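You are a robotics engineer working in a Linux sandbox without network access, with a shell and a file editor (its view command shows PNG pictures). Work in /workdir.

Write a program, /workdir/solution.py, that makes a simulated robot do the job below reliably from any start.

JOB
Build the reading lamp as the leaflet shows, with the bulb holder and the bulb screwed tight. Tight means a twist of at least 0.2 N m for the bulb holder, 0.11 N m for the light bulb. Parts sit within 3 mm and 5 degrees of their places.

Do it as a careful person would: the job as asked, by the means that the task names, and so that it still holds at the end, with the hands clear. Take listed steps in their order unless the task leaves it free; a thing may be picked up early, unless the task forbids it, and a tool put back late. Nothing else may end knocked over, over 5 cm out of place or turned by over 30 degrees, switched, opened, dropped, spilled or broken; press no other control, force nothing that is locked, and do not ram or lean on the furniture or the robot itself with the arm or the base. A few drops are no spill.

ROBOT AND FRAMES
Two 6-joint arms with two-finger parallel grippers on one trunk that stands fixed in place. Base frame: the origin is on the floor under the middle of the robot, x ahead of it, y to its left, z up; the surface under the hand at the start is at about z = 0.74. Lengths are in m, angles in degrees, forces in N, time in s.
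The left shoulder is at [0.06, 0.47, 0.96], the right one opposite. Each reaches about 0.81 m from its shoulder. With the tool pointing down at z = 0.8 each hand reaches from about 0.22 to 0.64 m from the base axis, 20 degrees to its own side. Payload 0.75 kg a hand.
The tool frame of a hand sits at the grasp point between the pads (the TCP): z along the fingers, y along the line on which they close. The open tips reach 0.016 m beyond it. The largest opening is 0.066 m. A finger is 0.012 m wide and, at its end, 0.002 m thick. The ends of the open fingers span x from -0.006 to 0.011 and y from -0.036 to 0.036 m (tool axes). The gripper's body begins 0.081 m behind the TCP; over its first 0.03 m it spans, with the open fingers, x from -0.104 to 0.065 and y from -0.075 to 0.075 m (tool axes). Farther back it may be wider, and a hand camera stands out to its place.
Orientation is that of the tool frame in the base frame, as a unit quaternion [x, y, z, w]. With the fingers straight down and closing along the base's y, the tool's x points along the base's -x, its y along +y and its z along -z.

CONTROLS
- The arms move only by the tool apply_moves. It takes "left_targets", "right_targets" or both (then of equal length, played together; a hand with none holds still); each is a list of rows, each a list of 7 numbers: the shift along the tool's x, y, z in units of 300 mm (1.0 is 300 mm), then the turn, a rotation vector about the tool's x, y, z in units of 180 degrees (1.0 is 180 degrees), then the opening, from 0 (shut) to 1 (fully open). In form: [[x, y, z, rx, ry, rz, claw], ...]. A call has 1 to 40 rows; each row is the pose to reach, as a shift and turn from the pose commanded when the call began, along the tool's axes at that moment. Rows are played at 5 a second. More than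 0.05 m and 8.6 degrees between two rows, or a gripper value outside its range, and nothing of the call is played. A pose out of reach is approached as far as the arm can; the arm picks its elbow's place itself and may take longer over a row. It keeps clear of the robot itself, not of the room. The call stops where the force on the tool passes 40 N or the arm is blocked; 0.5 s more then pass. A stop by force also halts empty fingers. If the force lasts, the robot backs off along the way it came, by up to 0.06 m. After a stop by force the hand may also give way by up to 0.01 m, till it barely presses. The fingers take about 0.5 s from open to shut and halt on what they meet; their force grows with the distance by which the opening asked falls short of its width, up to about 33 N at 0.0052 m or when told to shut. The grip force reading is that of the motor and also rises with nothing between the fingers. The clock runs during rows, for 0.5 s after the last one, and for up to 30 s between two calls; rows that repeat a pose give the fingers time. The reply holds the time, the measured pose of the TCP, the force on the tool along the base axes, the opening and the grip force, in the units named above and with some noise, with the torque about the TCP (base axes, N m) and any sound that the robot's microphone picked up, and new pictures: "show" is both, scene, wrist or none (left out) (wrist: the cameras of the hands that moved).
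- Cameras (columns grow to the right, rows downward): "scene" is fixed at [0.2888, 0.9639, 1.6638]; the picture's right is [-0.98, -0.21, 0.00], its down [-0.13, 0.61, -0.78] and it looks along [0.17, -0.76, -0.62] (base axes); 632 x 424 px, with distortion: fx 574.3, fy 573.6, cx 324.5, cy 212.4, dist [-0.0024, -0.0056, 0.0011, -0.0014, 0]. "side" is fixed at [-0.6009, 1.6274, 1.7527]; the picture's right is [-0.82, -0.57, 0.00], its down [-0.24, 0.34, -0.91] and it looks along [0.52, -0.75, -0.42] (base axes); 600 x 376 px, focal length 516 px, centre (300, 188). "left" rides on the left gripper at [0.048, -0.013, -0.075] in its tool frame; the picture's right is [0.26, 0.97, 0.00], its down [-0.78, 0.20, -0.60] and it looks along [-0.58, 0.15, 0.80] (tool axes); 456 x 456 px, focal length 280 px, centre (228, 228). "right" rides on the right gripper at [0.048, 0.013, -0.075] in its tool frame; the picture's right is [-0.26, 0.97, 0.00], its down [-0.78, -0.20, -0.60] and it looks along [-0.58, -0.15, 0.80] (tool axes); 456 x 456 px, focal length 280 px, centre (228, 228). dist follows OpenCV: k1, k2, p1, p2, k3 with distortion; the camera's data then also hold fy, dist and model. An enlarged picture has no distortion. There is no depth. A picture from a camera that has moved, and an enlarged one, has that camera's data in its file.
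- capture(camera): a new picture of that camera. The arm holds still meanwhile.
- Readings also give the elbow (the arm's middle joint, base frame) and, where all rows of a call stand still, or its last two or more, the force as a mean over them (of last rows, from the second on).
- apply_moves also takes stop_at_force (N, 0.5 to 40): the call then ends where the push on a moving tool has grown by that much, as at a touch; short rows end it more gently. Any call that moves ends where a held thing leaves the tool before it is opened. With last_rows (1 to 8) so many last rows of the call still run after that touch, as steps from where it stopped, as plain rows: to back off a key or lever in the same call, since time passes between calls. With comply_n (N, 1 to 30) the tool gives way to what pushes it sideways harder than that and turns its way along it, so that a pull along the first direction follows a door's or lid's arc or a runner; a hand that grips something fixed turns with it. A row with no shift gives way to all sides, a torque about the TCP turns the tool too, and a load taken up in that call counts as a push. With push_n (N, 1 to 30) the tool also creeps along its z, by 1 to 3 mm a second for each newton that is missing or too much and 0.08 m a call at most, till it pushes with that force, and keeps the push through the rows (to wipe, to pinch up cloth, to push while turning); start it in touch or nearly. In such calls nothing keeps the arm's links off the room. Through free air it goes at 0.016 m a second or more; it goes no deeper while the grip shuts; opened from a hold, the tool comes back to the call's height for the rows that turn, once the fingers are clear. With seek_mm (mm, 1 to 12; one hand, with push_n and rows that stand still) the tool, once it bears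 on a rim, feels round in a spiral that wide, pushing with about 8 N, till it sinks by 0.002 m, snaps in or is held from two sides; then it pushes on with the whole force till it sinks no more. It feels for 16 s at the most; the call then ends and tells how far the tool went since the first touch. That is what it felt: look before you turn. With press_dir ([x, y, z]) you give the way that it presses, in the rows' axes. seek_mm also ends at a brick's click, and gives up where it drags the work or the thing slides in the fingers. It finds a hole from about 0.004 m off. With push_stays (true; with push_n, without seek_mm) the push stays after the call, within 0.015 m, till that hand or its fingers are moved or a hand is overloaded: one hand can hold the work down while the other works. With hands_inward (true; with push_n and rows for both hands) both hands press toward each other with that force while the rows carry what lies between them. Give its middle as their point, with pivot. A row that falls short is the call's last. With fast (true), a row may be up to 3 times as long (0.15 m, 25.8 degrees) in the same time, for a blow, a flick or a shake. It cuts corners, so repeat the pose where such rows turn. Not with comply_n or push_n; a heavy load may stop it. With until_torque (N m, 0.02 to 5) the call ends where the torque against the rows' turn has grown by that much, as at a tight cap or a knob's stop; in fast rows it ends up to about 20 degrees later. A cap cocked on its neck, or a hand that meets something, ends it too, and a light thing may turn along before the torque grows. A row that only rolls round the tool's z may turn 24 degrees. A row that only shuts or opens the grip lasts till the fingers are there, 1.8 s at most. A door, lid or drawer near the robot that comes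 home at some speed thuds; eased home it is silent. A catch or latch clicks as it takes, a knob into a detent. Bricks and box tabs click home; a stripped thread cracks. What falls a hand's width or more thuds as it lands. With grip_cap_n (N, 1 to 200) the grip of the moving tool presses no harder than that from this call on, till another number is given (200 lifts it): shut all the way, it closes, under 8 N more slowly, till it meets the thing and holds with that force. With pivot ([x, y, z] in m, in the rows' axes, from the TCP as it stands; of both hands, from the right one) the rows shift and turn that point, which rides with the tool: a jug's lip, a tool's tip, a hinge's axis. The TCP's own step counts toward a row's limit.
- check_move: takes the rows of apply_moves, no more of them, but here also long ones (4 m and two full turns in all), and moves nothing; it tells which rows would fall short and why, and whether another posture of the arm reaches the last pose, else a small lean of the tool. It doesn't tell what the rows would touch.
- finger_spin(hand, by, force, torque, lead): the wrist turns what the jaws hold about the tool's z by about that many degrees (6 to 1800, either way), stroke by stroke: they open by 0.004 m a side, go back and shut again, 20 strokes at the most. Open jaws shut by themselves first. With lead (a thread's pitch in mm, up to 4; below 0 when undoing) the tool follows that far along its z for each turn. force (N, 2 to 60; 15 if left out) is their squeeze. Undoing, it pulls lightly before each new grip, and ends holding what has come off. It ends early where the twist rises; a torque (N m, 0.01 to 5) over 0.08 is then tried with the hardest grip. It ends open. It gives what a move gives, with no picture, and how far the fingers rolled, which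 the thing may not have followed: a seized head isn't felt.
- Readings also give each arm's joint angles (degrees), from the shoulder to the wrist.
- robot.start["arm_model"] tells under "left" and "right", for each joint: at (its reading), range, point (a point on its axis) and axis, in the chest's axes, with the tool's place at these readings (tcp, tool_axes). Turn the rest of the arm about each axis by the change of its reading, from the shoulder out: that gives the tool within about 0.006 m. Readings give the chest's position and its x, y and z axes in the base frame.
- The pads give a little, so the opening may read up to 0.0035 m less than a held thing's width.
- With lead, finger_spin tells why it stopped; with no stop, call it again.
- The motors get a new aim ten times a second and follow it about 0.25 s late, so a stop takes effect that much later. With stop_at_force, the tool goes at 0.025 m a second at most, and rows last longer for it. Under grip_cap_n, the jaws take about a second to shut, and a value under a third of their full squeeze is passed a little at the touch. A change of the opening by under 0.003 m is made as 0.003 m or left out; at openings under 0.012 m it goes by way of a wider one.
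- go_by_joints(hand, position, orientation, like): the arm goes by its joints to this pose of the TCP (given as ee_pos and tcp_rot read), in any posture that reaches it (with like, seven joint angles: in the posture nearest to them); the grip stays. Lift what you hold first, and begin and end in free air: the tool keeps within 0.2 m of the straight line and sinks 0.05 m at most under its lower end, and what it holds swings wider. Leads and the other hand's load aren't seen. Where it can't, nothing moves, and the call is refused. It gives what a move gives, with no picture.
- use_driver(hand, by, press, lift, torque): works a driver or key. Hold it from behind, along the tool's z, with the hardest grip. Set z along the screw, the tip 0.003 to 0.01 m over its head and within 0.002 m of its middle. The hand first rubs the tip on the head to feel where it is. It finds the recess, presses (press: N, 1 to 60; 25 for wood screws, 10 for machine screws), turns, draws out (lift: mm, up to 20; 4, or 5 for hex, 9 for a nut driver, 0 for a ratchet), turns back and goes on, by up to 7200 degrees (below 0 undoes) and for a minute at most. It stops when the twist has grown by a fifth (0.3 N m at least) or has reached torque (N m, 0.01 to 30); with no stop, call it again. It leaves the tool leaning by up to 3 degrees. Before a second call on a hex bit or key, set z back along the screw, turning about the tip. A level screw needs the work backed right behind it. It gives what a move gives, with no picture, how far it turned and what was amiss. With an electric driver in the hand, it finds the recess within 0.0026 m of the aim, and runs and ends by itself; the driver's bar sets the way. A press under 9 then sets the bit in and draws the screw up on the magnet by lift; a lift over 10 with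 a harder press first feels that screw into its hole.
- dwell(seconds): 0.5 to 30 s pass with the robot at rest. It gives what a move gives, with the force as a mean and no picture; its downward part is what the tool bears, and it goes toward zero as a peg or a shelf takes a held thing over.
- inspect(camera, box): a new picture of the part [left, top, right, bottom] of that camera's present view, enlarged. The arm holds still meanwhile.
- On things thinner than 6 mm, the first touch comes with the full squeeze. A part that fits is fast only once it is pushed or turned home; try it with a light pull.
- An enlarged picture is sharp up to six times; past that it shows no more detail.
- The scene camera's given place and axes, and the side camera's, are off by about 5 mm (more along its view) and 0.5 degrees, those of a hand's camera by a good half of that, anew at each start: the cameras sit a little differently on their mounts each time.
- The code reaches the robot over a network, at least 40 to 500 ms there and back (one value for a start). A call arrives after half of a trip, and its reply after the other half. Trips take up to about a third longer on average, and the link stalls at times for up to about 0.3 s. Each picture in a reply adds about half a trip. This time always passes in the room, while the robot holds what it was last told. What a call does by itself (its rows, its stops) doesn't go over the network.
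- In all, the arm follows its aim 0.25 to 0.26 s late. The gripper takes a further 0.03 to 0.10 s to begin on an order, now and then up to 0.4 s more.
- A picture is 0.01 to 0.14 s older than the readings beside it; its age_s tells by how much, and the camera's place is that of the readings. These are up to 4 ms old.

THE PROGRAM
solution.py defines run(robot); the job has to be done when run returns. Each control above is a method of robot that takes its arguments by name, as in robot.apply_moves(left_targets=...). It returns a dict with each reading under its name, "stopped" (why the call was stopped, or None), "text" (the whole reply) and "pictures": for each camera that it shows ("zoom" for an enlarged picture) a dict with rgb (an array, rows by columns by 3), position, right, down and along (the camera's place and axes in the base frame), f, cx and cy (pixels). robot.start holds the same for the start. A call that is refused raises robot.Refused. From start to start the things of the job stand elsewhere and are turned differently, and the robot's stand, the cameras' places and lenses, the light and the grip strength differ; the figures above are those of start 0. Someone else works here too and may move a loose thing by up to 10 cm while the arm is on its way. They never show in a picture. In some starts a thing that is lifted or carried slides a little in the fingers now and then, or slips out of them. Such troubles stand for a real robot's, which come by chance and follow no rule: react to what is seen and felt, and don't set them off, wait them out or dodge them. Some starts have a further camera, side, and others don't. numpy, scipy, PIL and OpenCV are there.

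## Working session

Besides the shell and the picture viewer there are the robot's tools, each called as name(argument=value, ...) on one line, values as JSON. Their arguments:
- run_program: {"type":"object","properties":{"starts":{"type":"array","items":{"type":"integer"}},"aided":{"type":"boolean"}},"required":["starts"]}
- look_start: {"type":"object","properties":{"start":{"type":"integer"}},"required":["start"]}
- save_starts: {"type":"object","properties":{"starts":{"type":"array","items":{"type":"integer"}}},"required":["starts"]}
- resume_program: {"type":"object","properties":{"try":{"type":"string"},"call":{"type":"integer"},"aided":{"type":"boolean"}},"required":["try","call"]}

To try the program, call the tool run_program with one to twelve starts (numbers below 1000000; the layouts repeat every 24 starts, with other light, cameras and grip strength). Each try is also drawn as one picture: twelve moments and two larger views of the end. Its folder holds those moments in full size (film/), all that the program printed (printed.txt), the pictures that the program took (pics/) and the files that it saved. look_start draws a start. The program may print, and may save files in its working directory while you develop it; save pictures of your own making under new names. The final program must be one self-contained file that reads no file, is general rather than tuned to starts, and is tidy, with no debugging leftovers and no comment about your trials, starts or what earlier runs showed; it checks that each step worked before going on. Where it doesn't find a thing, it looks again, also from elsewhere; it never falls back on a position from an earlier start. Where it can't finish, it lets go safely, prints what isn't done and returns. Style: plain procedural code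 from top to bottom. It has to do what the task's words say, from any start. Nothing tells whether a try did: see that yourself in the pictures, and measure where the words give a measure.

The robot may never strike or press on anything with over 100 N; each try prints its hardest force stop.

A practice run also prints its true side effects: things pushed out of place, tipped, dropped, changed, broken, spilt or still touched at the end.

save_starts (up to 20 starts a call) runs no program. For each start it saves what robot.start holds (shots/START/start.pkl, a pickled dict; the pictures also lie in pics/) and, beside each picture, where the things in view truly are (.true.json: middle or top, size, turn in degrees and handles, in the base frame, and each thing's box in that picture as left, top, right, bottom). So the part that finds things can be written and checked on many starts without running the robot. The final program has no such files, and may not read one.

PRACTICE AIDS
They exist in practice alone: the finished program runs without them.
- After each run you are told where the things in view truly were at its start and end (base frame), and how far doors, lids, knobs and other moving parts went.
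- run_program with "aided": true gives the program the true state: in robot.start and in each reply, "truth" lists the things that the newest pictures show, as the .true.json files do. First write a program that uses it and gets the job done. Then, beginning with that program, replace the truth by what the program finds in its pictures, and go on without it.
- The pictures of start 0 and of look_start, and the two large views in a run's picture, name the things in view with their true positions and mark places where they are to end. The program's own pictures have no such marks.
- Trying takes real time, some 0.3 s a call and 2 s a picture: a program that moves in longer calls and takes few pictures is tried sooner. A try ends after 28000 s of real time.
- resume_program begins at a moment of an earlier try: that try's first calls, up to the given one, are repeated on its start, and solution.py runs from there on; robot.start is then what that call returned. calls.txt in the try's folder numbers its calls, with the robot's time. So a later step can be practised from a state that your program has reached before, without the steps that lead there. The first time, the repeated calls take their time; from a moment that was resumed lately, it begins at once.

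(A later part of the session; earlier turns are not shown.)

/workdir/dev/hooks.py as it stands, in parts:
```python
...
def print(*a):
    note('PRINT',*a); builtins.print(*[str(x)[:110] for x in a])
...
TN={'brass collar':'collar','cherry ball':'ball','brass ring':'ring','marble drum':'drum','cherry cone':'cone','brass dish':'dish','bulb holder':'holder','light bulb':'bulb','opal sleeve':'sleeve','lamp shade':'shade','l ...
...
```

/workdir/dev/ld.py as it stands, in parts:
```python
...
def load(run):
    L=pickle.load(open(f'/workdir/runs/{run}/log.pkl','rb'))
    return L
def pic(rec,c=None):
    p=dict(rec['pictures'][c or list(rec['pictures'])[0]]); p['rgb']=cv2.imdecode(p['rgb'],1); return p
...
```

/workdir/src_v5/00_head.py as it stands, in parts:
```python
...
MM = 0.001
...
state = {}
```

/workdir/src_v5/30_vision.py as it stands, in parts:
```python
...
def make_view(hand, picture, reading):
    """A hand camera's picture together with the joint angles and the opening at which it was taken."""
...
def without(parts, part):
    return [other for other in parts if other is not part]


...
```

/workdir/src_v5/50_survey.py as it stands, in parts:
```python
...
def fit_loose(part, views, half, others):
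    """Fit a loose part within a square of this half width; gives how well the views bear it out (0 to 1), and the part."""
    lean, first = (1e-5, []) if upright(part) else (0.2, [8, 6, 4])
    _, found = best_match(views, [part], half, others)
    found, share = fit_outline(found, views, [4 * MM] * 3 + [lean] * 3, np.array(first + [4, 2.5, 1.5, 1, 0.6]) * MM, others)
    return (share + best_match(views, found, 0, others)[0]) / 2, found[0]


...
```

```bash
cd /workdir && cat src/70_build.py src/90_run.py; cat dev/mk.sh dev/hooks.py dev/job.py dev/ed.py
```

```text
# ---------------------------------------------------------------- the foot

WORK_PLACE = np.array([0.3, -0.08, TABLE])


def rod_grip(p):
    """The right hand's pose that holds the rod of a foot standing at p."""
    R = attitude(bearing("right", p), 65)
    return np.r_[p[:2], TABLE + 0.068] + R[:, 2] * 0.006, R


def slide_foot():
    """Take the rod low down and draw the foot over the table toward the work place."""
    p, R = rod_grip(state["foot"]["p"])
    jump("right", p - R[:, 2] * 0.1 + UP * 0.12, R)
    glide("right", p - R[:, 2] * 0.08, R)
    spot_lamp(look("right"))
    start = state["foot"]["p"]
    settle("right", *rod_grip(start), 1.5 * MM, 3 * MM)
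    set_opening("right", 0)
    if not 4 * MM < opening("right") < 12 * MM:
        raise Trouble("the fingers missed the rod")
    p, R = rod_grip(WORK_PLACE + unit(WORK_PLACE - start) * 8 * MM)
    glide("right", p, R, step=0.009)
    glide("right", tool("right")[0] * (1 - UP) + p * UP)


def fetch_foot():
    """Bring the foot, which is too heavy to lift, to where both hands reach it from above; gives views of it there."""
    centre, within = np.array([0.52, -0.05, TABLE]), 0.15
    for _ in range(7):
        views = find_lamp("right", centre, within)
        if np.linalg.norm(state["foot"]["p"] - WORK_PLACE) < 0.025:
            return views
        try:
            slide_foot()
            within = 0.025
        except Trouble as trouble:
            print(f"Again, as {trouble}.")
            within = 0.15
        centre = tool("right")[0]
        set_opening("right", FULL_OPEN)
        rise("right", 0.96)
        state["foot"] = thing("rod", np.r_[centre[:2], TABLE])
    raise Trouble("the foot could not be brought within reach")


def link_arms(views):
    """Bring both arms into one frame by their views of the foot."""
    foot = thing("rod", np.r_[state["foot"]["p"][:2], TABLE])
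    for hand_views, parts in views:
        state["sightings"] += [(view, foot, ray) for view in hand_views for ray in [sight(view, parts, [], (2 * MM, MM))] if ray is not None]
    adjust()
    state["foot"]["p"] = foot["p"]


# ---------------------------------------------------------------- setting parts on the lamp

# Sideways offsets to try, one after another, where a part does not go in.
NUDGES = np.array([(0, 0, 0), (0, 0, 0), (1, 0, 0), (-1, 0, 0), (0, 1, 0), (0, -1, 0)]) * 1.3 * MM


def tool_for(hand, p):
    """The tool's pose that holds the part upright with its underside at p, the fingers leaning away from the shoulder."""
    held, axis = state[hand]["held"], state["foot"]["R"][:, 2]
    if askew(hand):
        raise Trouble(f"the {held['kind']} has swung in the fingers")
    up = held["R"][:, 2]
    across = unit(np.array([0, 1, 0]) - up * up[1])
    wanted = unit(np.cross(axis, heading(bearing(hand, state["foot"]["p"]))))
    R = np.c_[axis, wanted, np.cross(axis, wanted)] @ np.c_[up, across, np.cross(up, across)].T
    return p - R @ held["p"], R


def carry(hand, level, back, aside):
    """Carry the held part to a height beside the lamp's axis, and see from there that the lamp is in its place."""
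    azimuth = bearing(hand, state["foot"]["p"])
    p, R = tool_for(hand, on_axis(level) - heading(azimuth) * back + heading(azimuth + 90 * side_of(hand)) * aside)
    rise(hand, tool(hand)[0][2] + 0.87 - held_part(hand)["p"][2])
    jump(hand, p, R)
    view = look(hand)
    refit_held(hand, view)
    spot_lamp(view, [held_part(hand)])
    return view


def sight_over(hand, level, views=()):
    """Measure the held part and the lamp under it in one close picture."""
    top = thing("dish", on_axis(level - 0.03))
    view = look_closely(hand, np.vstack([around(held_part(hand), 0.005), around(top, 0), on_axis(level)]))
    refit_held(hand, view)
    share = refit_lamp([*views, view], [held_part(hand)], (3, 2, 1, 0.6))
    note("lamp", share, on_axis(level), np.degrees(state["foot"]["R"][:2, 2]))


def insert(hand, entry, depth):
    """Bring the held part over the level at which it meets the lamp, and lower it by the depth that it should go in."""
    for nudge in NUDGES:
        glide(hand, *tool_for(hand, on_axis(entry + 0.012)))
        sight_over(hand, entry)
        settle(hand, *tool_for(hand, on_axis(entry + 0.004) + nudge))
        glide(hand, *tool_for(hand, on_axis(entry - depth - 0.002) + nudge), step=0.004)
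        note("in", entry - level_of(held_part(hand)), depth)
        check_hold(hand)
        if level_of(held_part(hand)) < entry - depth / 2:
            return
    raise Trouble(f"the {state[hand]['held']['kind']} does not go on")


def withdraw(hand):
    """Let go of the part on the lamp and lift the hand clear of it."""
    top = max(part["p"][2] + height(part["kind"]) for part in [*lamp(), held_part(hand)])
    let_go(hand)
    p, R = tool(hand)
    glide(hand, p * (1 - UP) + UP * max(top + 0.045, p[2]) - R[:, 2] * (1 - UP) * 0.04, step=0.02)


def thread_on(hand, seat):
    """Slip the held part over the rod, and lower it as far as the gripper can follow."""
    kind, tip = state[hand]["held"]["kind"], height("rod")
    view = carry(hand, tip + 0.05, 0.05, 0)
    glide(hand, *tool_for(hand, on_axis(tip + 0.035)))
    sight_over(hand, tip, [view])
    insert(hand, tip, 0.013)
    level = seat + 0.001
    while clearance(*tool_for(hand, on_axis(level)), grip_width(kind), lamp()[:1]) < 0.006 and level < tip - 0.02:
        level += 0.002
    glide(hand, *tool_for(hand, on_axis(level)), step=0.006)
    note("down", level - seat, level_of(held_part(hand)) - level)
    withdraw(hand)


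def set_sleeve(hand, seat):
    """Lower the sleeve over the bulb into the dish."""
    top = level_of(lamp()[-1]) + height("bulb")
    carry(hand, top + 0.02, 0.02, 0.07)
    glide(hand, *tool_for(hand, on_axis(top + 0.015)))
    sight_over(hand, top)
    settle(hand, *tool_for(hand, on_axis(top + 0.008)), 1.5 * MM, 3 * MM)
    insert(hand, seat + 0.01, 0.01)
    withdraw(hand)


def set_shade(hand, seat):
    """Lower the shade till it rests on the sleeve."""
    top = level_of(lamp()[-1]) + height("sleeve")
    carry(hand, top + 0.03, 0.02, 0.13)
    glide(hand, *tool_for(hand, on_axis(top + 0.02)))
    refit_held(hand, look(hand))
    for nudge in NUDGES[1:] * 1.5:
        settle(hand, *tool_for(hand, on_axis(seat + 0.02) + nudge))
        glide(hand, *tool_for(hand, on_axis(seat - 0.002) + nudge), step=0.004)
        note("shade", level_of(held_part(hand)) - seat)
        if level_of(held_part(hand)) < seat + 0.008:
            break
        glide(hand, tool(hand)[0] + UP * 0.008)
    withdraw(hand)


def take_off(hand, part):
    """Lift a part that sits wrongly off the lamp again."""
    home, top = state[hand]["taken_at"], max(each["p"][2] + height(each["kind"]) for each in lamp())
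    state["loose"].append(part)
    try:
        pick(hand, part)
    finally:
        state["loose"], state[hand]["taken_at"] = without(state["loose"], part), home
    rise(hand, tool(hand)[0][2] + top + 0.02 - held_part(hand)["p"][2])


# ---------------------------------------------------------------- screwing

# For each screwed part: the level at which it meets the lamp, how far it slips in before the thread
# takes, the thread's pitch (mm), the twist that counts as tight and the twist to aim for (N m).
THREAD = {"holder": (167, 7, 1.25, 0.2, 0.26), "bulb": (189, 5.5, 2.5, 0.11, 0.16)}
STROKE = 115


def take_mounted(hand, part):
    """Measure a part that stands on its thread, and take it by its middle."""
    view, axis = look_closely(hand, around(part, 0.014)), state["foot"]["R"][:, 2]
    _, (found,) = best_match([view], [part], 8 * MM)
    (found,), share = fit_outline([found], [view], [3 * MM, 3 * MM, MM, 0.02, 0.02, 0.02], np.array([4, 3, 2, 1.2, 0.8, 0.5]) * MM)
    note("regrip", share, found["p"], found["p"] - part["p"], np.degrees(found["R"][:2, 2]))
    if share < 0.45:
        raise Trouble(f"the {part['kind']} is not seen on its thread")
    found = thing(part["kind"], middle_of(found) - axis * height(part["kind"]) / 2, state["foot"]["R"])
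    state["foot"]["p"] = state["foot"]["p"] + (found["p"] - on_axis(level_of(found)))
    R = turned(np.cross(axis, tool(hand)[1][:, 2])) @ tool(hand)[1]
    settle(hand, grip_place(found, R), R, tries=4)
    set_opening(hand, 0)
    hold(hand, found)
    check_hold(hand)


def regrip(hand):
    """Let go of the part being screwed, turn the hand back, and take the part again."""
    part = held_part(hand)
    play(hand, [holding_at(hand, joints(hand))] * 2)
    state[hand]["held"] = None
    set_opening(hand, grip_width(part["kind"]) + 0.02)
    for share in (0.5, 1):
        turn_about(hand, joints(hand), middle_of(part), -state["foot"]["R"][:, 2], (-STROKE - math.degrees(joints(hand)[5])) * share)
    take_mounted(hand, thing(part["kind"], on_axis(level_of(part)), state["foot"]["R"]))


def stroke(hand):
    """Turn the part on till the wrist is at its end, the part is tight or the fingers slip; records the twist that it bore."""
    kind, moments = state[hand]["held"]["kind"], state[hand]["moments"]
    _, _, pitch, _, aim_for = THREAD[kind]
    q, pivot, axis = joints(hand), middle_of(held_part(hand)), -state["foot"]["R"][:, 2]
    twists, slid = [0.0, 0.0], 0.0
    while math.degrees(q[5]) < STROKE and state["twist"][kind] < aim_for and abs(slid) < 2.5 * MM:
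        loaded, before = len(twists) < 3 or max(twists[-2:]) > 0.075, held_part(hand)["p"]
        q = turn_about(hand, q, pivot, axis, 5 if loaded else 15, pitch * MM, PUSH)
        moments.append(state["reading"][hand + "_moment"][2])
        twists.append(moments[-1] - np.median(moments[:30]))
        state["twist"][kind] = max(state["twist"][kind], np.median(twists[-3:]))
        slid = slid + (held_part(hand)["p"] - before) @ tool(hand)[1][:, 0] if loaded else 0.0
    note("stroke", np.round(twists[2:], 2), slid, tool(hand)[0] - true_tool(hand, q)[0])
    check_hold(hand)
    return np.median(twists[-3:])


def tighten(hand):
    """Turn the held part, stroke by stroke, till it is tight."""
    kind, hard_strokes = state[hand]["held"]["kind"], 0
    for _ in range(16):
        hard_strokes += stroke(hand) > 0.12
        if state["twist"][kind] >= THREAD[kind][4] or hard_strokes == 4:
            break
        regrip(hand)
    play(hand, [holding_at(hand, joints(hand))] * 2)
    note("screwed", kind, state["twist"][kind], np.median(state[hand]["moments"][:30]), level_of(held_part(hand)))
    withdraw(hand)


def screw_on(hand, seat):
    """Set the held part on its thread and screw it tight."""
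    kind = state[hand]["held"]["kind"]
    entry, slip = np.array(THREAD[kind][:2]) * MM
    view = carry(hand, entry + 0.04, 0.0, 0.04)
    glide(hand, *tool_for(hand, on_axis(entry + 0.03)))
    sight_over(hand, entry, [view])
    insert(hand, entry, slip)
    state["twist"][kind] = 0.0
    tighten(hand)


def screw_further(hand, part):
    """Come down on a part that stands on its thread, and screw it tight."""
    R = attitude(bearing(hand, part["p"]), 0)
    state["twist"][part["kind"]] = 0.0
    set_opening(hand, grip_width(part["kind"]) + 0.024)
    jump(hand, grip_place(part, R) + UP * 0.06, R)
    take_mounted(hand, part)
    tighten(hand)


# ---------------------------------------------------------------- the job

SETTERS = {"holder": screw_on, "bulb": screw_on, "sleeve": set_sleeve, "shade": set_shade}


def other_than(hand):
    return HANDS[hand == "left"]


def lose(kind, near):
    """Count a part among the loose ones again, to be looked for near a place."""
    state["twist"].pop(kind, None)
    state["loose"].append(thing(kind, np.r_[near[:2], resting(kind)]))


def back_off(hand):
    """Open the fingers, unless they hold a free part, and lift the hand above the lamp."""
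    held, here = state[hand]["held"], tool(hand)[0]
    if held and held["kind"] in state["twist"]:
        state["twist"][held["kind"]] = 0.0
    if held and not holding(hand) and np.linalg.norm((here - state["foot"]["p"])[:2]) > 0.05:
        lose(held["kind"], here)
    if held is None or held["kind"] in state["twist"] or not holding(hand):
        let_go(hand)
    top = max([0.9] + [part["p"][2] + height(part["kind"]) for part in lamp() + unconfirmed()])
    lowest = held_part(hand)["p"][2] if state[hand]["held"] else tool(hand)[0][2] - 0.03
    rise(hand, tool(hand)[0][2] + top + 0.012 - lowest)


def take_stock(hand, kind, seat, start_over):
    """After a mishap, get clear and see where the lamp and the part are; gives the part if it is on the lamp."""
    back_off(hand)
    if state[hand]["held"]:
        if start_over or state[hand]["held"]["kind"] != kind:
            put_down(hand)
        park(hand)
        find_lamp(other_than(hand), state["foot"]["p"], 0.025)
        park(other_than(hand))
    elif unconfirmed():
        mounted = seen_on_lamp(find_lamp(hand, state["foot"]["p"], 0.025), kind, seat)
        if mounted:
            return mounted
        lose(kind, state["foot"]["p"])
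    return None


def is_done(part, seat):
    return in_place(part, seat) and (part["kind"] not in THREAD or state["twist"].get(part["kind"], 0) >= THREAD[part["kind"]][3])


def add_part(hand, kind, seat):
    """Put a part on the lamp and see that it is in its place; after a mishap, look again and go on from there."""
    for attempt in range(10):
        try:
            mounted = take_stock(hand, kind, seat, attempt % 3 == 0) if attempt else None
            if is_done(mounted, seat):
                return
            if mounted and kind in THREAD:
                screw_further(hand, mounted)
            else:
                if mounted:
                    take_off(hand, mounted)
                elif not state[hand]["held"]:
                    part = next((part for part in state["loose"] if part["kind"] == kind), None)
                    if part is None:
                        raise Trouble(f"the {kind} has not been seen")
                    find(hand, part, attempt > 0)
                    make_way(hand, part)
                    pick(hand, part)
                if askew(hand):
                    set_upright(hand)
                SETTERS.get(kind, thread_on)(hand, seat)
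            if is_done(seen_on_lamp([look(hand)], kind, seat), seat):
                return
        except Trouble as trouble:
            print(f"Looking again, as {trouble}.")
    raise Trouble(f"the {kind} could not be put in its place")


def patiently(hand, step, *arguments):
    """Take a step, and after a mishap take it again."""
    for _ in range(2):
        try:
            return step(*arguments)
        except Trouble as trouble:
            print(f"Looking again, as {trouble}.")
            back_off(hand)
    return step(*arguments)


def get_ready():
    """Calibrate the arms, find the parts, and bring the foot within reach of both hands."""
    for hand in HANDS:
        park(hand)
    for hand in HANDS:
        patiently(hand, survey, hand)
        park(hand)
    seen = [(patiently("right", fetch_foot), lamp())]
    park("right")
    seen.append((patiently("left", find_lamp, "left", state["foot"]["p"], 0.05), lamp()))
    link_arms(seen)


def build():
    for kind, seat in steps_left():
        hand = "left" if kind in KINDS["left"] else "right"
        note("=====", kind)
        add_part(hand, kind, seat * MM)
        state["built"].append((kind, seat * MM))
        if kind == KINDS[hand][-1]:
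            park(hand)


def stand_down(hand):
    """Put down what the hand holds and take it out of the way."""
    try:
        back_off(hand)
        if state[hand]["held"]:
            put_down(hand)
        park(hand)
    except Trouble as trouble:
        print(f"The {hand} hand stays where it is, as {trouble}.")


def run(robot):
    state.update(robot=robot, reading=dict(robot.start), solids={}, sightings=[], loose=[], foot=None,
                 built=[("rod", 0), ("slab", 0)], twist={})
    for hand in HANDS:
        state[hand] = load_arm(robot.start, hand)
    try:
        get_ready()
        build()
        print("The lamp is built.")
    except Trouble as trouble:
        print(f"Stopped, as {trouble}. Not done: {', '.join(kind for kind, _ in steps_left()) or 'clearing the hands'}.")
        for hand in HANDS:
            stand_down(hand)
#!/bin/bash
# mk.sh exp.py [run call] : library + hooks + experiment (+ saved state for resume_program)
cd /workdir; cat src/[0-9]*.py dev/hooks.py dev/$1 > solution.py
if [ -n "$2" ]; then python3 - "$2" "$3" >> solution.py <<'P'
import sys,pickle,base64
L=pickle.load(open(f'/workdir/runs/{sys.argv[1]}/log.pkl','rb')); n=int(sys.argv[2])
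s=dict([r for r in L if r['n']==n][0]['state']); s['n']=n
print('SAVED=%r'%base64.b64encode(pickle.dumps(s)))
P
fi
python3 -m py_compile solution.py

# ======== development hooks (not part of the final program)
import pickle,time,traceback,copy,base64
np.set_printoptions(precision=4,suppress=True,linewidth=200)
LOG=[]; BASE=[0]
_call=call
import builtins
def note(*a):
    with open('notes.txt','a') as f: builtins.print('  #%d'%(len(LOG)-1+BASE[0]),*[(np.round(x,4) if isinstance(x,(np.ndarray,float,np.floating)) else x) for x in a],file=f)
def print(*a):
    note('PRINT',*a); builtins.print(*[str(x)[:110] for x in a])
def _rec(name,r,args):
    rec={k:v for k,v in state['reading'].items() if k not in('arm_model','pictures') and ' times; ' not in k}
    rec['tag']=name; rec['n']=len(LOG)+BASE[0]; rec['args']={k:v for k,v in args.items() if 'targets' not in k}
    rec['errors']={h:state[h]['errors'].copy() for h in HANDS if h in state}
    rec['pictures']={c:{k:(cv2.imencode('.png',np.ascontiguousarray(v))[1] if k=='rgb' else v) for k,v in p.items()} for c,p in r.get('pictures',{}).items()}
    LOG.append(rec)
def _snap():
    if LOG: LOG[-1]['state']=copy.deepcopy({k:v for k,v in state.items() if k not in('robot','reading','solids','sightings')})
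def call(name,**a):
    _snap()
    r=_call(name,**a); _rec(name,r,a)
    if r['stopped']: note('[stopped]',name,r['stopped'])
    return r
def dump(): _snap(); pickle.dump(LOG,open('log.pkl','wb'))
TN={'brass collar':'collar','cherry ball':'ball','brass ring':'ring','marble drum':'drum','cherry cone':'cone','brass dish':'dish','bulb holder':'holder','light bulb':'bulb','opal sleeve':'sleeve','lamp shade':'shade','lamp foot':'rod'}
def truth(kind): return [t for t in state['reading'].get('truth',[]) if TN.get(t['name'])==kind]
def tell(*kinds,camera='scene'):
    call('capture',camera=camera)
    for k in kinds:
        for t in truth(k): note('TRUE',{a:b for a,b in t.items() if a not in('size','box')})
def show(h,tag=''):
    S=state['reading']; note(tag,'t',S['t'],h,'p',np.round(tool(h)[0],4),'F',S[h+'_wrist_force'],'M',S[h+'_moment'],'w',S[h+'_gripper_width'],'g',S[h+'_grip_force'],'q',S[h+'_joint angles'])
def extra(r):
    return ' | '.join(l for l in r['text'].split('\n') if not l.startswith(('left_','right_','chest','t:','left joints','right joints')))
def dev_begin(robot):
    state.update(robot=robot,reading={k:v for k,v in robot.start.items() if k!='pictures'},solids={},sightings=[])
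    if 'SAVED' in globals():
        s=pickle.loads(base64.b64decode(SAVED)); BASE[0]=s.pop('n'); state.update(s)
    else:
        for h in HANDS: state[h]=load_arm(robot.start,h)
    _rec('start',robot.start,{}); LOG[0]['start']={k:v for k,v in robot.start.items()}
_back_off=back_off
def back_off(hand):
    kind=steps_left()[0][0] if steps_left() else 'shade'
    note('MISHAP',kind,'held' if state[hand]['held'] else 'empty',opening(hand),tool(hand)[0],'t',state['reading']['t'])
    _back_off(hand)
    if 'truth' in state['robot'].start: tell(kind,'rod')
_run=run
def run(robot):
    try:
        if 'SAVED' in globals():
            dev_begin(robot); state.setdefault('twist',{})
            for h in HANDS: state[h].setdefault('moments',[]); state[h].setdefault('taken_at',None)
            try: build(); print('The lamp is built.')
            except Trouble as e: print('TROUBLE',e)
        else:
            state['reading']=dict(robot.start); _rec('start',robot.start,{}); LOG[0]['start']=dict(robot.start)
            _run(robot)
    except Exception: traceback.print_exc()
    finally:
        dump()
def sub(p,a,b):
    p='/workdir/src/'+p; s=open(p).read(); assert s.count(a)==1,(p,a,s.count(a)); open(p,'w').write(s.replace(a,b))
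def between(p,a,b,new):
    p='/workdir/src/'+p; s=open(p).read(); i=s.index(a); j=s.index(b,i) if b else len(s); open(p,'w').write(s[:i]+new+s[j:])
```

```bash
cd /workdir && cat dev/ld.py dev/t49.py dev/t50.py dev/t34.py; grep -h "refit\|MISHAP\|PRINT" runs/041_start10[0-3]/notes.txt | head -120
```

```text
import pickle,cv2,numpy as np
np.set_printoptions(precision=4,suppress=True,linewidth=200)
def load(run):
    L=pickle.load(open(f'/workdir/runs/{run}/log.pkl','rb'))
    return L
def pic(rec,c=None):
    p=dict(rec['pictures'][c or list(rec['pictures'])[0]]); p['rgb']=cv2.imdecode(p['rgb'],1); return p
def proj(c,P):
    d=np.array(P)-c['position']; z=d@c['along']
    return np.stack([c['cx']+c['f']*(d@c['right'])/z,c['cy']+c['f']*(d@c['down'])/z],-1)
def sheet(ims,name,cols=3,size=None):
    size=size or (max(i.shape[1] for i in ims),max(i.shape[0] for i in ims))
    out=[]
    for i in ims:
        s=min(size[0]/i.shape[1],size[1]/i.shape[0]); j=cv2.resize(i,None,fx=s,fy=s,interpolation=cv2.INTER_AREA if s<1 else cv2.INTER_CUBIC) if s!=1 else i
        o=np.zeros((size[1],size[0],3),np.uint8); o[:j.shape[0],:j.shape[1]]=j[:size[1],:size[0]]; out.append(o)
    while len(out)%cols: out.append(out[0]*0)
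    cv2.imwrite(name,np.vstack([np.hstack(out[k:k+cols]) for k in range(0,len(out),cols)])[...,::-1])
# replay the in-hand fits: scatter of the underside and of the axis over the pictures of one hold
from vz import *
import re,collections
new=refit_held
s=open('/tmp/old60.py').read(); exec(s[s.index('def refit_held'):s.index('def lift_and_look')],G); old=G['refit_held']
R=collections.defaultdict(list)
for run in sys.argv[1:]:
    L={r['n']:r for r in load(run)}; state['solids']={}
    holds=[]
    for l in open(f'../runs/{run}/notes.txt'):
        w=l.split()
        if len(w)>1 and w[1] in('refit','upright'): holds.append([])
        if len(w)>1 and w[1]=='held': holds[-1].append(int(w[0][1:]))
    for ns in holds:
        if len(ns)<2: continue
        out=[]
        for f in (old,new):
            held=None; P=[];A=[];S=[]
            G['note']=lambda *a: S.append(a[2])
            for n in ns:
                r=L[n]; h=r['args']['camera']; state.update(pickle.loads(pickle.dumps(L[n-1]['state']))); state['reading']=r
                if held: state[h]['held']=held
                f(h,make_view(h,pic(r),r)); held=state[h]['held']; P.append(held['p']); A.append(held['R'][:,2])
            P=np.array(P);A=np.array(A)
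            out.append((np.linalg.norm(P-np.median(P,0),axis=1).max()*1e3,np.degrees(np.linalg.norm(A-np.median(A,0),axis=1).max()),np.mean(S),P[-1]))
        R[held['kind']].append([*out[0][:3],*out[1][:3],np.linalg.norm(out[0][3]-out[1][3])*1e3])
        if max(out[1][0],R[held['kind']][-1][-1]*2)>2.5: print(run,ns,held['kind'],np.round(R[held['kind']][-1],2),flush=True)
for k,v in R.items(): print(k,len(v),'mean',np.mean(v,0).round(2),'max',np.max(v,0).round(2))
from ld import *
import sys,glob
R=[]
for pat in sys.argv[1:]:
  for f in sorted(glob.glob(f'/workdir/runs/{pat}_start*')):
    L=load(f.split('/')[-1]); last={}; hist=[]
    for r in L:
        if r['pictures']:
            T={t['name']:t for t in r.get('truth',[])}
            last.update(T)
            if 'opal sleeve' in T and 'lamp foot' in T and abs(T['opal sleeve']['foot_top_z'][0]-.895)<.002: hist.append(tuple(np.round((np.array(T['opal sleeve']['centre'])-T['lamp foot']['centre'])[:2]*1e3).astype(int).tolist()))
    if 'lamp shade' not in last or last['lamp shade']['centre'][2]<.98: continue
    F=np.array(last['lamp foot']['centre'][:2]); a=F-[.06,-.47]; a/=np.linalg.norm(a); B=np.array([a,[-a[1],a[0]]])
    o=[B@(np.array(last[k]['centre'][:2])-F)*1e3 for k in ('brass dish','opal sleeve','lamp shade')]
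    R.append(np.concatenate(o)); print(f[-12:],np.round(R[-1],1),round(np.linalg.norm(o[2]),1),hist[:1],hist[-1:])
R=np.array(R); print(R.mean(0).round(2),R.std(0).round(2))
from ld import *
import sys,glob
for f in sorted(glob.glob(f'/workdir/runs/{sys.argv[1]}_start*')):
    L=load(f.split('/')[-1]); last={}
    for r in L:
        T={t['name']:t for t in r.get('truth',[])} if r['pictures'] else {}
        for a,b in (('bulb holder','lamp foot'),('light bulb','bulb holder')):
            if a in T and b in T and T[a]['centre'][2]>.9 and abs(T[a]['centre'][0]-T[b]['centre'][0])<.003: last[a]=((T[a]['yaw']-T[b]['yaw']+180)%360-180,T[a]['foot_top_z'][0])
    print(f[-12:],last,{k:round(float(v),2) for k,v in L[-1]['state']['twist'].items()})
  #63 refit collar 0.8984 [0.5752 0.2084 0.7458] [ 0.0003  0.0002 -0.0002] [-0.  0.  1.]
  #65 refit collar 0.8554 [0.5752 0.2085 0.7459] [-0.      0.0001  0.0001] [0. 0. 1.]
  #91 refit ball 0.6951 [0.682  0.2902 0.7459] [-0.      0.     -0.0001] [ 0. -0.  1.]
  #93 refit ball 0.6415 [0.6816 0.2903 0.7467] [-0.0004  0.0001  0.0008] [ 0. -0.  1.]
  #123 refit ring 0.8475 [0.4752 0.2164 0.7463] [-0.      0.0001  0.0003] [-0.  0.  1.]
  #125 refit ring 0.8412 [0.4754 0.2163 0.7458] [ 0.0003 -0.     -0.0005] [-0.  0.  1.]
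  #153 refit drum 0.7097 [0.6744 0.2001 0.7478] [-0.0011  0.0003  0.0018] [0. 0. 1.]
  #155 refit drum 0.685 [0.6741 0.2002 0.7483] [-0.0002  0.0001  0.0005] [ 0. -0.  1.]
  #185 refit ring 0.8361 [0.582  0.2981 0.7463] [0.0001 0.0004 0.0003] [-0.  0.  1.]
  #187 refit ring 0.8109 [0.5817 0.2983 0.7468] [-0.0002  0.0001  0.0005] [ 0. -0.  1.]
  #214 refit cone 0.7579 [0.4828 0.3064 0.7455] [ 0.0004  0.0006 -0.0005] [-0.  0.  1.]
  #216 refit cone 0.7326 [0.4822 0.3066 0.7465] [-0.0005  0.0002  0.001 ] [-0. -0.  1.]
  #244 refit dish 0.562 [ 0.455  -0.3429  0.7468] [-0.0006 -0.0003  0.0008] [-0. -0.  1.]
  #246 refit dish 0.5629 [ 0.4547 -0.343   0.7475] [-0.0003 -0.0001  0.0007] [-0.  0.  1.]
  #277 refit holder 0.5287 [ 0.5443 -0.4304  0.7468] [-0.0003  0.0001  0.0008] [ 0. -0.  1.]
  #279 refit holder 0.5501 [ 0.5439 -0.4304  0.7484] [-0.0003 -0.      0.0016] [ 0. -0.  1.]
  #473 refit bulb 0.7876 [ 0.4802 -0.4402  0.7509] [0.0002 0.0002 0.0009] [0. 0. 1.]
  #475 refit bulb 0.8279 [ 0.4801 -0.4403  0.751 ] [-0.0001 -0.0001  0.0001] [ 0. -0.  1.]
  #627 refit sleeve 0.5786 [ 0.5347 -0.3306  0.7463] [0.0002 0.0003 0.0003] [-0. -0.  1.]
  #629 refit sleeve 0.5406 [ 0.5348 -0.3307  0.7461] [ 0.0001 -0.     -0.0002] [-0. -0.  1.]
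  #659 refit shade 0.6506 [ 0.6555 -0.3638  0.7479] [ 0.0013 -0.0004  0.0019] [-0.  0.  1.]
  #661 refit shade 0.5347 [ 0.6554 -0.3638  0.7478] [-0.      0.     -0.0001] [-0.  0.  1.]
  #680 MISHAP shade empty 0.0661 [ 0.2806 -0.1164  1.0677] t 1143.0
  #688 PRINT The lamp is built.
  #63 refit collar 0.9029 [0.5723 0.1718 0.746 ] [ 0.0009 -0.0002  0.    ] [0. 0. 1.]
  #65 refit collar 0.8504 [0.5722 0.1719 0.7462] [-0.0001  0.0001  0.0002] [0. 0. 1.]
  #93 refit ball 0.6931 [0.6742 0.2598 0.7457] [ 0.0012 -0.0001 -0.0003] [ 0. -0.  1.]
  #95 refit ball 0.6435 [0.6741 0.2599 0.7461] [-0.0001  0.0001  0.0003] [ 0. -0.  1.]
  #125 refit ring 0.8679 [0.4716 0.1741 0.7457] [ 0.0001 -0.     -0.0003] [0. 0. 1.]
  #127 refit ring 0.4527 [0.4716 0.1741 0.7457] [ 0. -0. -0.] [0. 0. 1.]
  #132 PRINT Looking again, as the ring is not in the fingers.
  #132 MISHAP ring held 0.0 [0.4704 0.1751 0.7663] t 307.8
  #144 refit ring 0.8484 [0.5739 0.2622 0.7458] [ 0.0005  0.0002 -0.0004] [0. 0. 1.]
  #146 refit ring 0.8507 [0.5738 0.2622 0.746 ] [-0.      0.      0.0002] [0. 0. 1.]
  #172 refit drum 0.732 [0.6718 0.1699 0.7462] [-0.      0.0003  0.0002] [0. 0. 1.]
  #174 refit drum 0.538 [0.6704 0.1703 0.7485] [-0.0014  0.0004  0.0023] [0. 0. 1.]
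  #200 refit ring 0.8459 [0.5598 0.2069 0.7458] [ 0.0011  0.0005 -0.0002] [-0.  0.  1.]
  #202 refit ring 0.8443 [0.5596 0.207  0.7463] [-0.0002  0.0001  0.0005] [0. 0. 1.]
  #231 refit cone 0.7538 [0.4742 0.264  0.7449] [ 0.0008  0.0002 -0.0011] [0. 0. 1.]
  #233 refit cone 0.6061 [0.474  0.2647 0.7461] [-0.0003  0.0008  0.0012] [0. 0. 1.]
  #265 refit dish 0.5721 [ 0.4524 -0.3235  0.7457] [-0.0005  0.0001 -0.0003] [-0.  0.  1.]
  #267 refit dish 0.5805 [ 0.4522 -0.3236  0.7463] [-0.0002 -0.0001  0.0006] [0. 0. 1.]
  #292 refit holder 0.5112 [ 0.5288 -0.423   0.7465] [0.0002 0.0003 0.0005] [ 0. -0.  1.]
  #294 refit holder 0.5052 [ 0.5288 -0.4229  0.7464] [ 0.      0.     -0.0001] [ 0. -0.  1.]
  #488 refit bulb 0.8355 [ 0.4633 -0.4237  0.7504] [-0.0001  0.0001  0.0004] [0. 0. 1.]
  #490 refit bulb 0.8521 [ 0.4632 -0.4235  0.751 ] [-0.0001  0.0002  0.0006] [-0.  0.  1.]
  #635 refit sleeve 0.6176 [ 0.5326 -0.3227  0.7452] [-0.      0.0004 -0.0008] [-0.  0.  1.]
  #637 refit sleeve 0.5515 [ 0.5325 -0.3226  0.7453] [-0.0001  0.0001  0.0001] [-0.  0.  1.]
  #667 refit shade 0.5745 [ 0.6466 -0.3724  0.7459] [ 0.0005  0.0002 -0.0001] [0. 0. 1.]
  #669 refit shade 0.4518 [ 0.6474 -0.3719  0.7452] [ 0.0009  0.0004 -0.0007] [-0.  0.  1.]
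  #692 MISHAP shade empty 0.0659 [ 0.2916 -0.1297  1.0651] t 1175.1
  #700 PRINT The lamp is built.
  #61 refit collar 0.9085 [0.5693 0.1907 0.7458] [ 0.0008  0.     -0.0002] [0. 0. 1.]
  #63 refit collar 0.8581 [0.5691 0.1907 0.7461] [-0.0002  0.      0.0003] [0. 0. 1.]
  #88 refit ball 0.7014 [0.6648 0.2855 0.7454] [ 0.0009  0.0003 -0.0006] [0. 0. 1.]
  #90 refit ball 0.6583 [0.6645 0.2856 0.746 ] [-0.0003  0.0001  0.0006] [0. 0. 1.]
  #122 refit ring 0.8636 [0.5646 0.2805 0.7458] [ 0.0002  0.0002 -0.0002] [-0.  0.  1.]
  #124 refit ring 0.8524 [0.5647 0.2806 0.7456] [ 0.0001  0.0001 -0.0002] [-0.  0.  1.]
  #154 refit drum 0.7344 [0.6686 0.1952 0.7471] [-0.0002  0.0001  0.0011] [0. 0. 1.]
  #156 refit drum 0.6961 [0.6684 0.1953 0.7474] [-0.0002  0.0001  0.0003] [0. 0. 1.]
  #189 refit ring 0.8767 [0.4688 0.1861 0.7462] [-0.      0.0001  0.0002] [0. 0. 1.]
  #191 refit ring 0.8695 [0.4689 0.1862 0.7461] [ 0.0001  0.     -0.0001] [0. 0. 1.]
  #220 refit cone 0.7599 [0.4651 0.276  0.7453] [ 0.0006  0.0001 -0.0007] [0. 0. 1.]
  #222 refit cone 0.7605 [0.4649 0.2761 0.7456] [-0.0002  0.      0.0004] [0. 0. 1.]
  #257 refit dish 0.5742 [ 0.4494 -0.312   0.7464] [-0.0002  0.0003  0.0004] [-0.  0.  1.]
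  #259 refit dish 0.5415 [ 0.4489 -0.312   0.7474] [-0.0005  0.0001  0.001 ] [-0.  0.  1.]
  #286 refit holder 0.5442 [ 0.5215 -0.4144  0.747 ] [-0.0003  0.0002  0.001 ] [ 0. -0.  1.]
  #288 refit holder 0.5469 [ 0.5215 -0.4143  0.7465] [ 0.      0.0001 -0.0005] [ 0. -0.  1.]
  #459 PRINT Looking again, as the right arm stopped in row 2 (right hand): the force on the tool passed its limit at 40 N (the readings are from after the stop); the commanded pose is now the measured one.
  #459 MISHAP holder held 0.0249 [ 0.2952 -0.0898  0.9305] t 1009.7
  #485 refit bulb 0.8642 [ 0.4562 -0.4127  0.7509] [-0.0006  0.0001  0.0009] [0. 0. 1.]
  #487 refit bulb 0.7602 [ 0.4563 -0.4124  0.751 ] [0.0001 0.0003 0.    ] [-0.  0.  1.]
  #640 refit sleeve 0.6398 [ 0.5289 -0.3147  0.7458] [-0.0005 -0.0001 -0.0002] [-0.  0.  1.]
  #642 refit sleeve 0.5899 [ 0.529  -0.3146  0.7455] [ 0.      0.0001 -0.0003] [-0.  0.  1.]
  #670 refit shade 0.664 [ 0.6407 -0.3679  0.7462] [-0.0006 -0.0001  0.0002] [0. 0. 1.]
  #672 refit shade 0.6033 [ 0.6408 -0.3679  0.7462] [ 0.0001  0.0001 -0.0001] [0. 0. 1.]
  #695 MISHAP shade empty 0.0656 [ 0.2796 -0.1172  1.0651] t 1465.3
  #703 PRINT The lamp is built.
  #63 refit collar 0.9031 [0.5801 0.1954 0.7455] [ 0.0017 -0.0001 -0.0005] [-0. -0.  1.]
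  #65 refit collar 0.8565 [0.5801 0.1953 0.7456] [-0.0001 -0.      0.0001] [-0. -0.  1.]
  #92 refit ball 0.6916 [0.6649 0.3005 0.7451] [ 0.0017  0.0013 -0.0009] [ 0. -0.  1.]
  #94 refit ball 0.5864 [0.6646 0.3003 0.7455] [-0.0003 -0.0002  0.0004] [ 0. -0.  1.]
  #123 refit ring 0.8596 [0.4811 0.1795 0.7456] [ 0.0013 -0.0005 -0.0004] [-0. -0.  1.]
  #125 refit ring 0.7087 [0.4809 0.1796 0.746 ] [-0.0002  0.0001  0.0003] [ 0. -0.  1.]
  #129 PRINT Looking again, as the ring is not in the fingers.
  #129 MISHAP ring held 0.0 [0.4789 0.1804 0.766 ] t 294.9
  #141 refit ring 0.8399 [0.5655 0.2844 0.745 ] [ 0.0009  0.0004 -0.0002] [-0.  0.  1.]
  #143 refit ring 0.8143 [0.5651 0.2844 0.7456] [-0.0004 -0.      0.0006] [0. 0. 1.]
  #175 refit drum 0.7109 [0.6786 0.2111 0.747 ] [0.0011 0.001  0.001 ] [ 0. -0.  1.]
  #177 refit drum 0.6723 [0.6788 0.2109 0.7466] [ 0.0002 -0.0002 -0.0004] [ 0. -0.  1.]
  #210 refit ring 0.8363 [0.5521 0.2304 0.7454] [ 0.0017  0.     -0.0006] [-0.  0.  1.]
  #212 refit ring 0.852 [0.552  0.2304 0.7455] [-0.0001  0.      0.0002] [ 0. -0.  1.]
  #241 refit cone 0.7784 [0.4673 0.2685 0.7448] [ 0.001  -0.0003 -0.0012] [-0. -0.  1.]
  #243 refit cone 0.7625 [0.4669 0.2686 0.7455] [-0.0004  0.0002  0.0007] [-0. -0.  1.]
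  #274 refit dish 0.5686 [ 0.4571 -0.3525  0.7461] [-0.0004  0.0003  0.0001] [-0.  0.  1.]
  #276 refit dish 0.5392 [ 0.457  -0.3525  0.7465] [-0.0002 -0.      0.0004] [-0.  0.  1.]
  #304 refit holder 0.5101 [ 0.5352 -0.451   0.7459] [-0.0002 -0.0005 -0.0001] [ 0. -0.  1.]
  #306 refit holder 0.5233 [ 0.5349 -0.4507  0.7475] [-0.0003  0.0003  0.0016] [ 0. -0.  1.]
  #511 refit bulb 0.8123 [ 0.4701 -0.4528  0.7509] [-0.0002 -0.0002  0.0009] [ 0. -0.  1.]
  #513 refit bulb 0.7766 [ 0.47   -0.4525  0.7513] [-0.0001  0.0003  0.0004] [-0.  0.  1.]
  #668 refit sleeve 0.6823 [ 0.5376 -0.3504  0.7452] [ 0.0005 -0.     -0.0008] [0. 0. 1.]
  #670 refit sleeve 0.5803 [ 0.5375 -0.3504  0.7449] [-0.0002 -0.     -0.0003] [-0.  0.  1.]
  #699 refit shade 0.6313 [ 0.6519 -0.3976  0.7463] [ 0.0005 -0.001   0.0003] [0. 0. 1.]
  #701 refit shade 0.5553 [ 0.6522 -0.3975  0.746 ] [ 0.0003  0.0001 -0.0003] [0. 0. 1.]
  #726 MISHAP shade empty 0.0659 [ 0.2771 -0.1184  1.0655] t 1181.4
  #734 PRINT The lamp is built.
```

```bash
cd /workdir && cat dev/vz.py; cat > dev/t53.py <<'E'
# quality of the newest close view alone, at each refit of a loose part
from vz import *
import collections,glob
R=collections.defaultdict(list)
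for f in sorted(glob.glob(f'/workdir/runs/{sys.argv[1]}_start*')):
    run=f.split('/')[-1]
    L={r['n']:r for r in load(run)}; state['solids']={}
    for l in open(f+'/notes.txt'):
        w=l.replace('[',' ').replace(']',' ').split()
        if len(w)>1 and w[1]=='refit':
            n=int(w[0][1:]); r=L[n]; h=r['args']['camera']; state.update(pickle.loads(pickle.dumps(L[n-1]['state']))); state['reading']=r
            p=np.array([float(x) for x in w[4:7]])
            part=min((q for q in state['loose'] if q['kind']==w[2]),key=lambda q:np.linalg.norm(q['p']-p))
            v=make_view(h,pic(r),r)
            ql,found=fit_loose(part,[v],12*MM,without(state['loose'],part))
            T=[t for t in r.get('truth',[]) if TN.get(t['name'])==w[2]]
            d=min([np.linalg.norm(np.array(t['centre'][:2])-part['p'][:2]) for t in T] or [1])
            if d>.012 or ql<.45: print(run,n,w[2],'both',w[3],'alone',round(ql,2),'true off',round(d,3),flush=True)
            if d<=.012: R[w[2]].append(ql)
for k,v in R.items(): print(k,len(v),np.percentile(v,[0,10,50,100]).round(2))
E
cd dev && timeout 560 python3 t53.py 041
```

```text
import sys,glob,pickle,cv2,numpy as np
from ld import load,pic,sheet
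G=globals()
for f in sorted(glob.glob('/workdir/src/[0-9]*.py')): exec(compile(open(f).read(),f,'exec'),G)
NAMES={'brass collar':'collar','cherry ball':'ball','brass ring':'ring','marble drum':'drum','cherry cone':'cone','brass dish':'dish','bulb holder':'holder','light bulb':'bulb','opal sleeve':'sleeve','lamp shade':'shade','lamp foot':'rod'}
def setup(s):
    st=pickle.load(open(f'/workdir/shots/{s%24}/start.pkl','rb')) if isinstance(s,int) else s
    state['solids']={}
    for h in HANDS: state[h]=load_arm(st,h)
    return st
def truths(T):
    out=[]
    for t in T:
        if t['name'] in NAMES:
            out.append(thing(NAMES[t['name']],t['centre'][:2]+[t['foot_top_z'][0]],turned([0,0,np.radians(t['yaw'])]) if t['name']=='lamp foot' else None))
    out+=[thing('slab',t['p'],t['R']) for t in out if t['kind']=='rod']
    return out
def draw(view,parts,others=(),scale=1,col=(255,0,255),gain=1.3,im=None):
    if im is None: im=cv2.resize(np.clip(view['image']*gain,0,255).astype(np.uint8),None,fx=scale,fy=scale,interpolation=cv2.INTER_CUBIC)
    if parts:
        P,U,N,vis=outline(parts,view,others)
        for u,v in zip(U,vis):
            if np.abs(u).max()<5000: cv2.circle(im,tuple(int(x) for x in ((u+.5)*scale-.5)*16),10 if v else 6,col if v else (0,255,255),-1,cv2.LINE_AA,4)
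    return im
def note(*a): passTraceback (most recent call last):
  File "/workdir/dev/t53.py", line 16, in <module>
    T=[t for t in r.get('truth',[]) if TN.get(t['name'])==w[2]]
                                       ^^
NameError: name 'TN' is not defined
```

```bash
cd /workdir/dev && sed -i 's/TN.get/NAMES.get/' t53.py && timeout 560 python3 t53.py 041
```

```text
041_start101 127 ring both 0.4527 alone 0.07 true off 0.09
041_start103 65 collar both 0.8565 alone 0.8 true off 0.012
041_start103 92 ball both 0.6916 alone 0.69 true off 0.013
041_start103 94 ball both 0.5864 alone 0.66 true off 0.014
041_start103 141 ring both 0.8399 alone 0.84 true off 0.013
041_start103 143 ring both 0.8143 alone 0.84 true off 0.013
041_start103 175 drum both 0.7109 alone 0.71 true off 0.013
041_start103 177 drum both 0.6723 alone 0.66 true off 0.013
041_start103 243 cone both 0.7625 alone 0.78 true off 0.013
041_start104 73 collar both 0.7703 alone 0.8 true off 0.012
041_start104 159 drum both 0.6829 alone 0.67 true off 0.013
041_start104 258 dish both 0.5724 alone 0.57 true off 0.02
041_start104 260 dish both 0.4875 alone 0.53 true off 0.02
041_start104 289 holder both 0.5369 alone 0.54 true off 0.025
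041_start104 291 holder both 0.578 alone 0.6 true off 0.026
041_start104 480 bulb both 0.8626 alone 0.86 true off 0.022
041_start104 482 bulb both 0.8871 alone 0.91 true off 0.022
041_start104 635 sleeve both 0.6055 alone 0.61 true off 0.024
041_start104 637 sleeve both 0.5451 alone 0.55 true off 0.024
041_start104 670 shade both 0.5893 alone 0.59 true off 0.03
041_start104 672 shade both 0.5308 alone 0.5 true off 0.031
041_start106 643 shade both 0.6492 alone 0.65 true off 0.012
041_start108 164 drum both 0.4037 alone 0.1 true off 0.054
041_start109 94 ball both 0.686 alone 0.69 true off 0.013
041_start109 154 drum both 0.7264 alone 0.73 true off 0.014
041_start111 63 collar both 0.4935 alone 0.33 true off 0.035
collar 21 [0.8  0.8  0.9  0.91]
ball 19 [0.64 0.65 0.67 0.71]
ring 45 [0.82 0.84 0.86 0.89]
drum 19 [0.65 0.68 0.71 0.77]
cone 21 [0.74 0.75 0.76 0.8 ]
dish 22 [0.55 0.55 0.57 0.59]
holder 20 [0.51 0.51 0.58 0.66]
bulb 20 [0.78 0.8  0.9  0.93]
sleeve 20 [0.55 0.56 0.6  0.68]
shade 19 [0.51 0.54 0.57 0.69]
```

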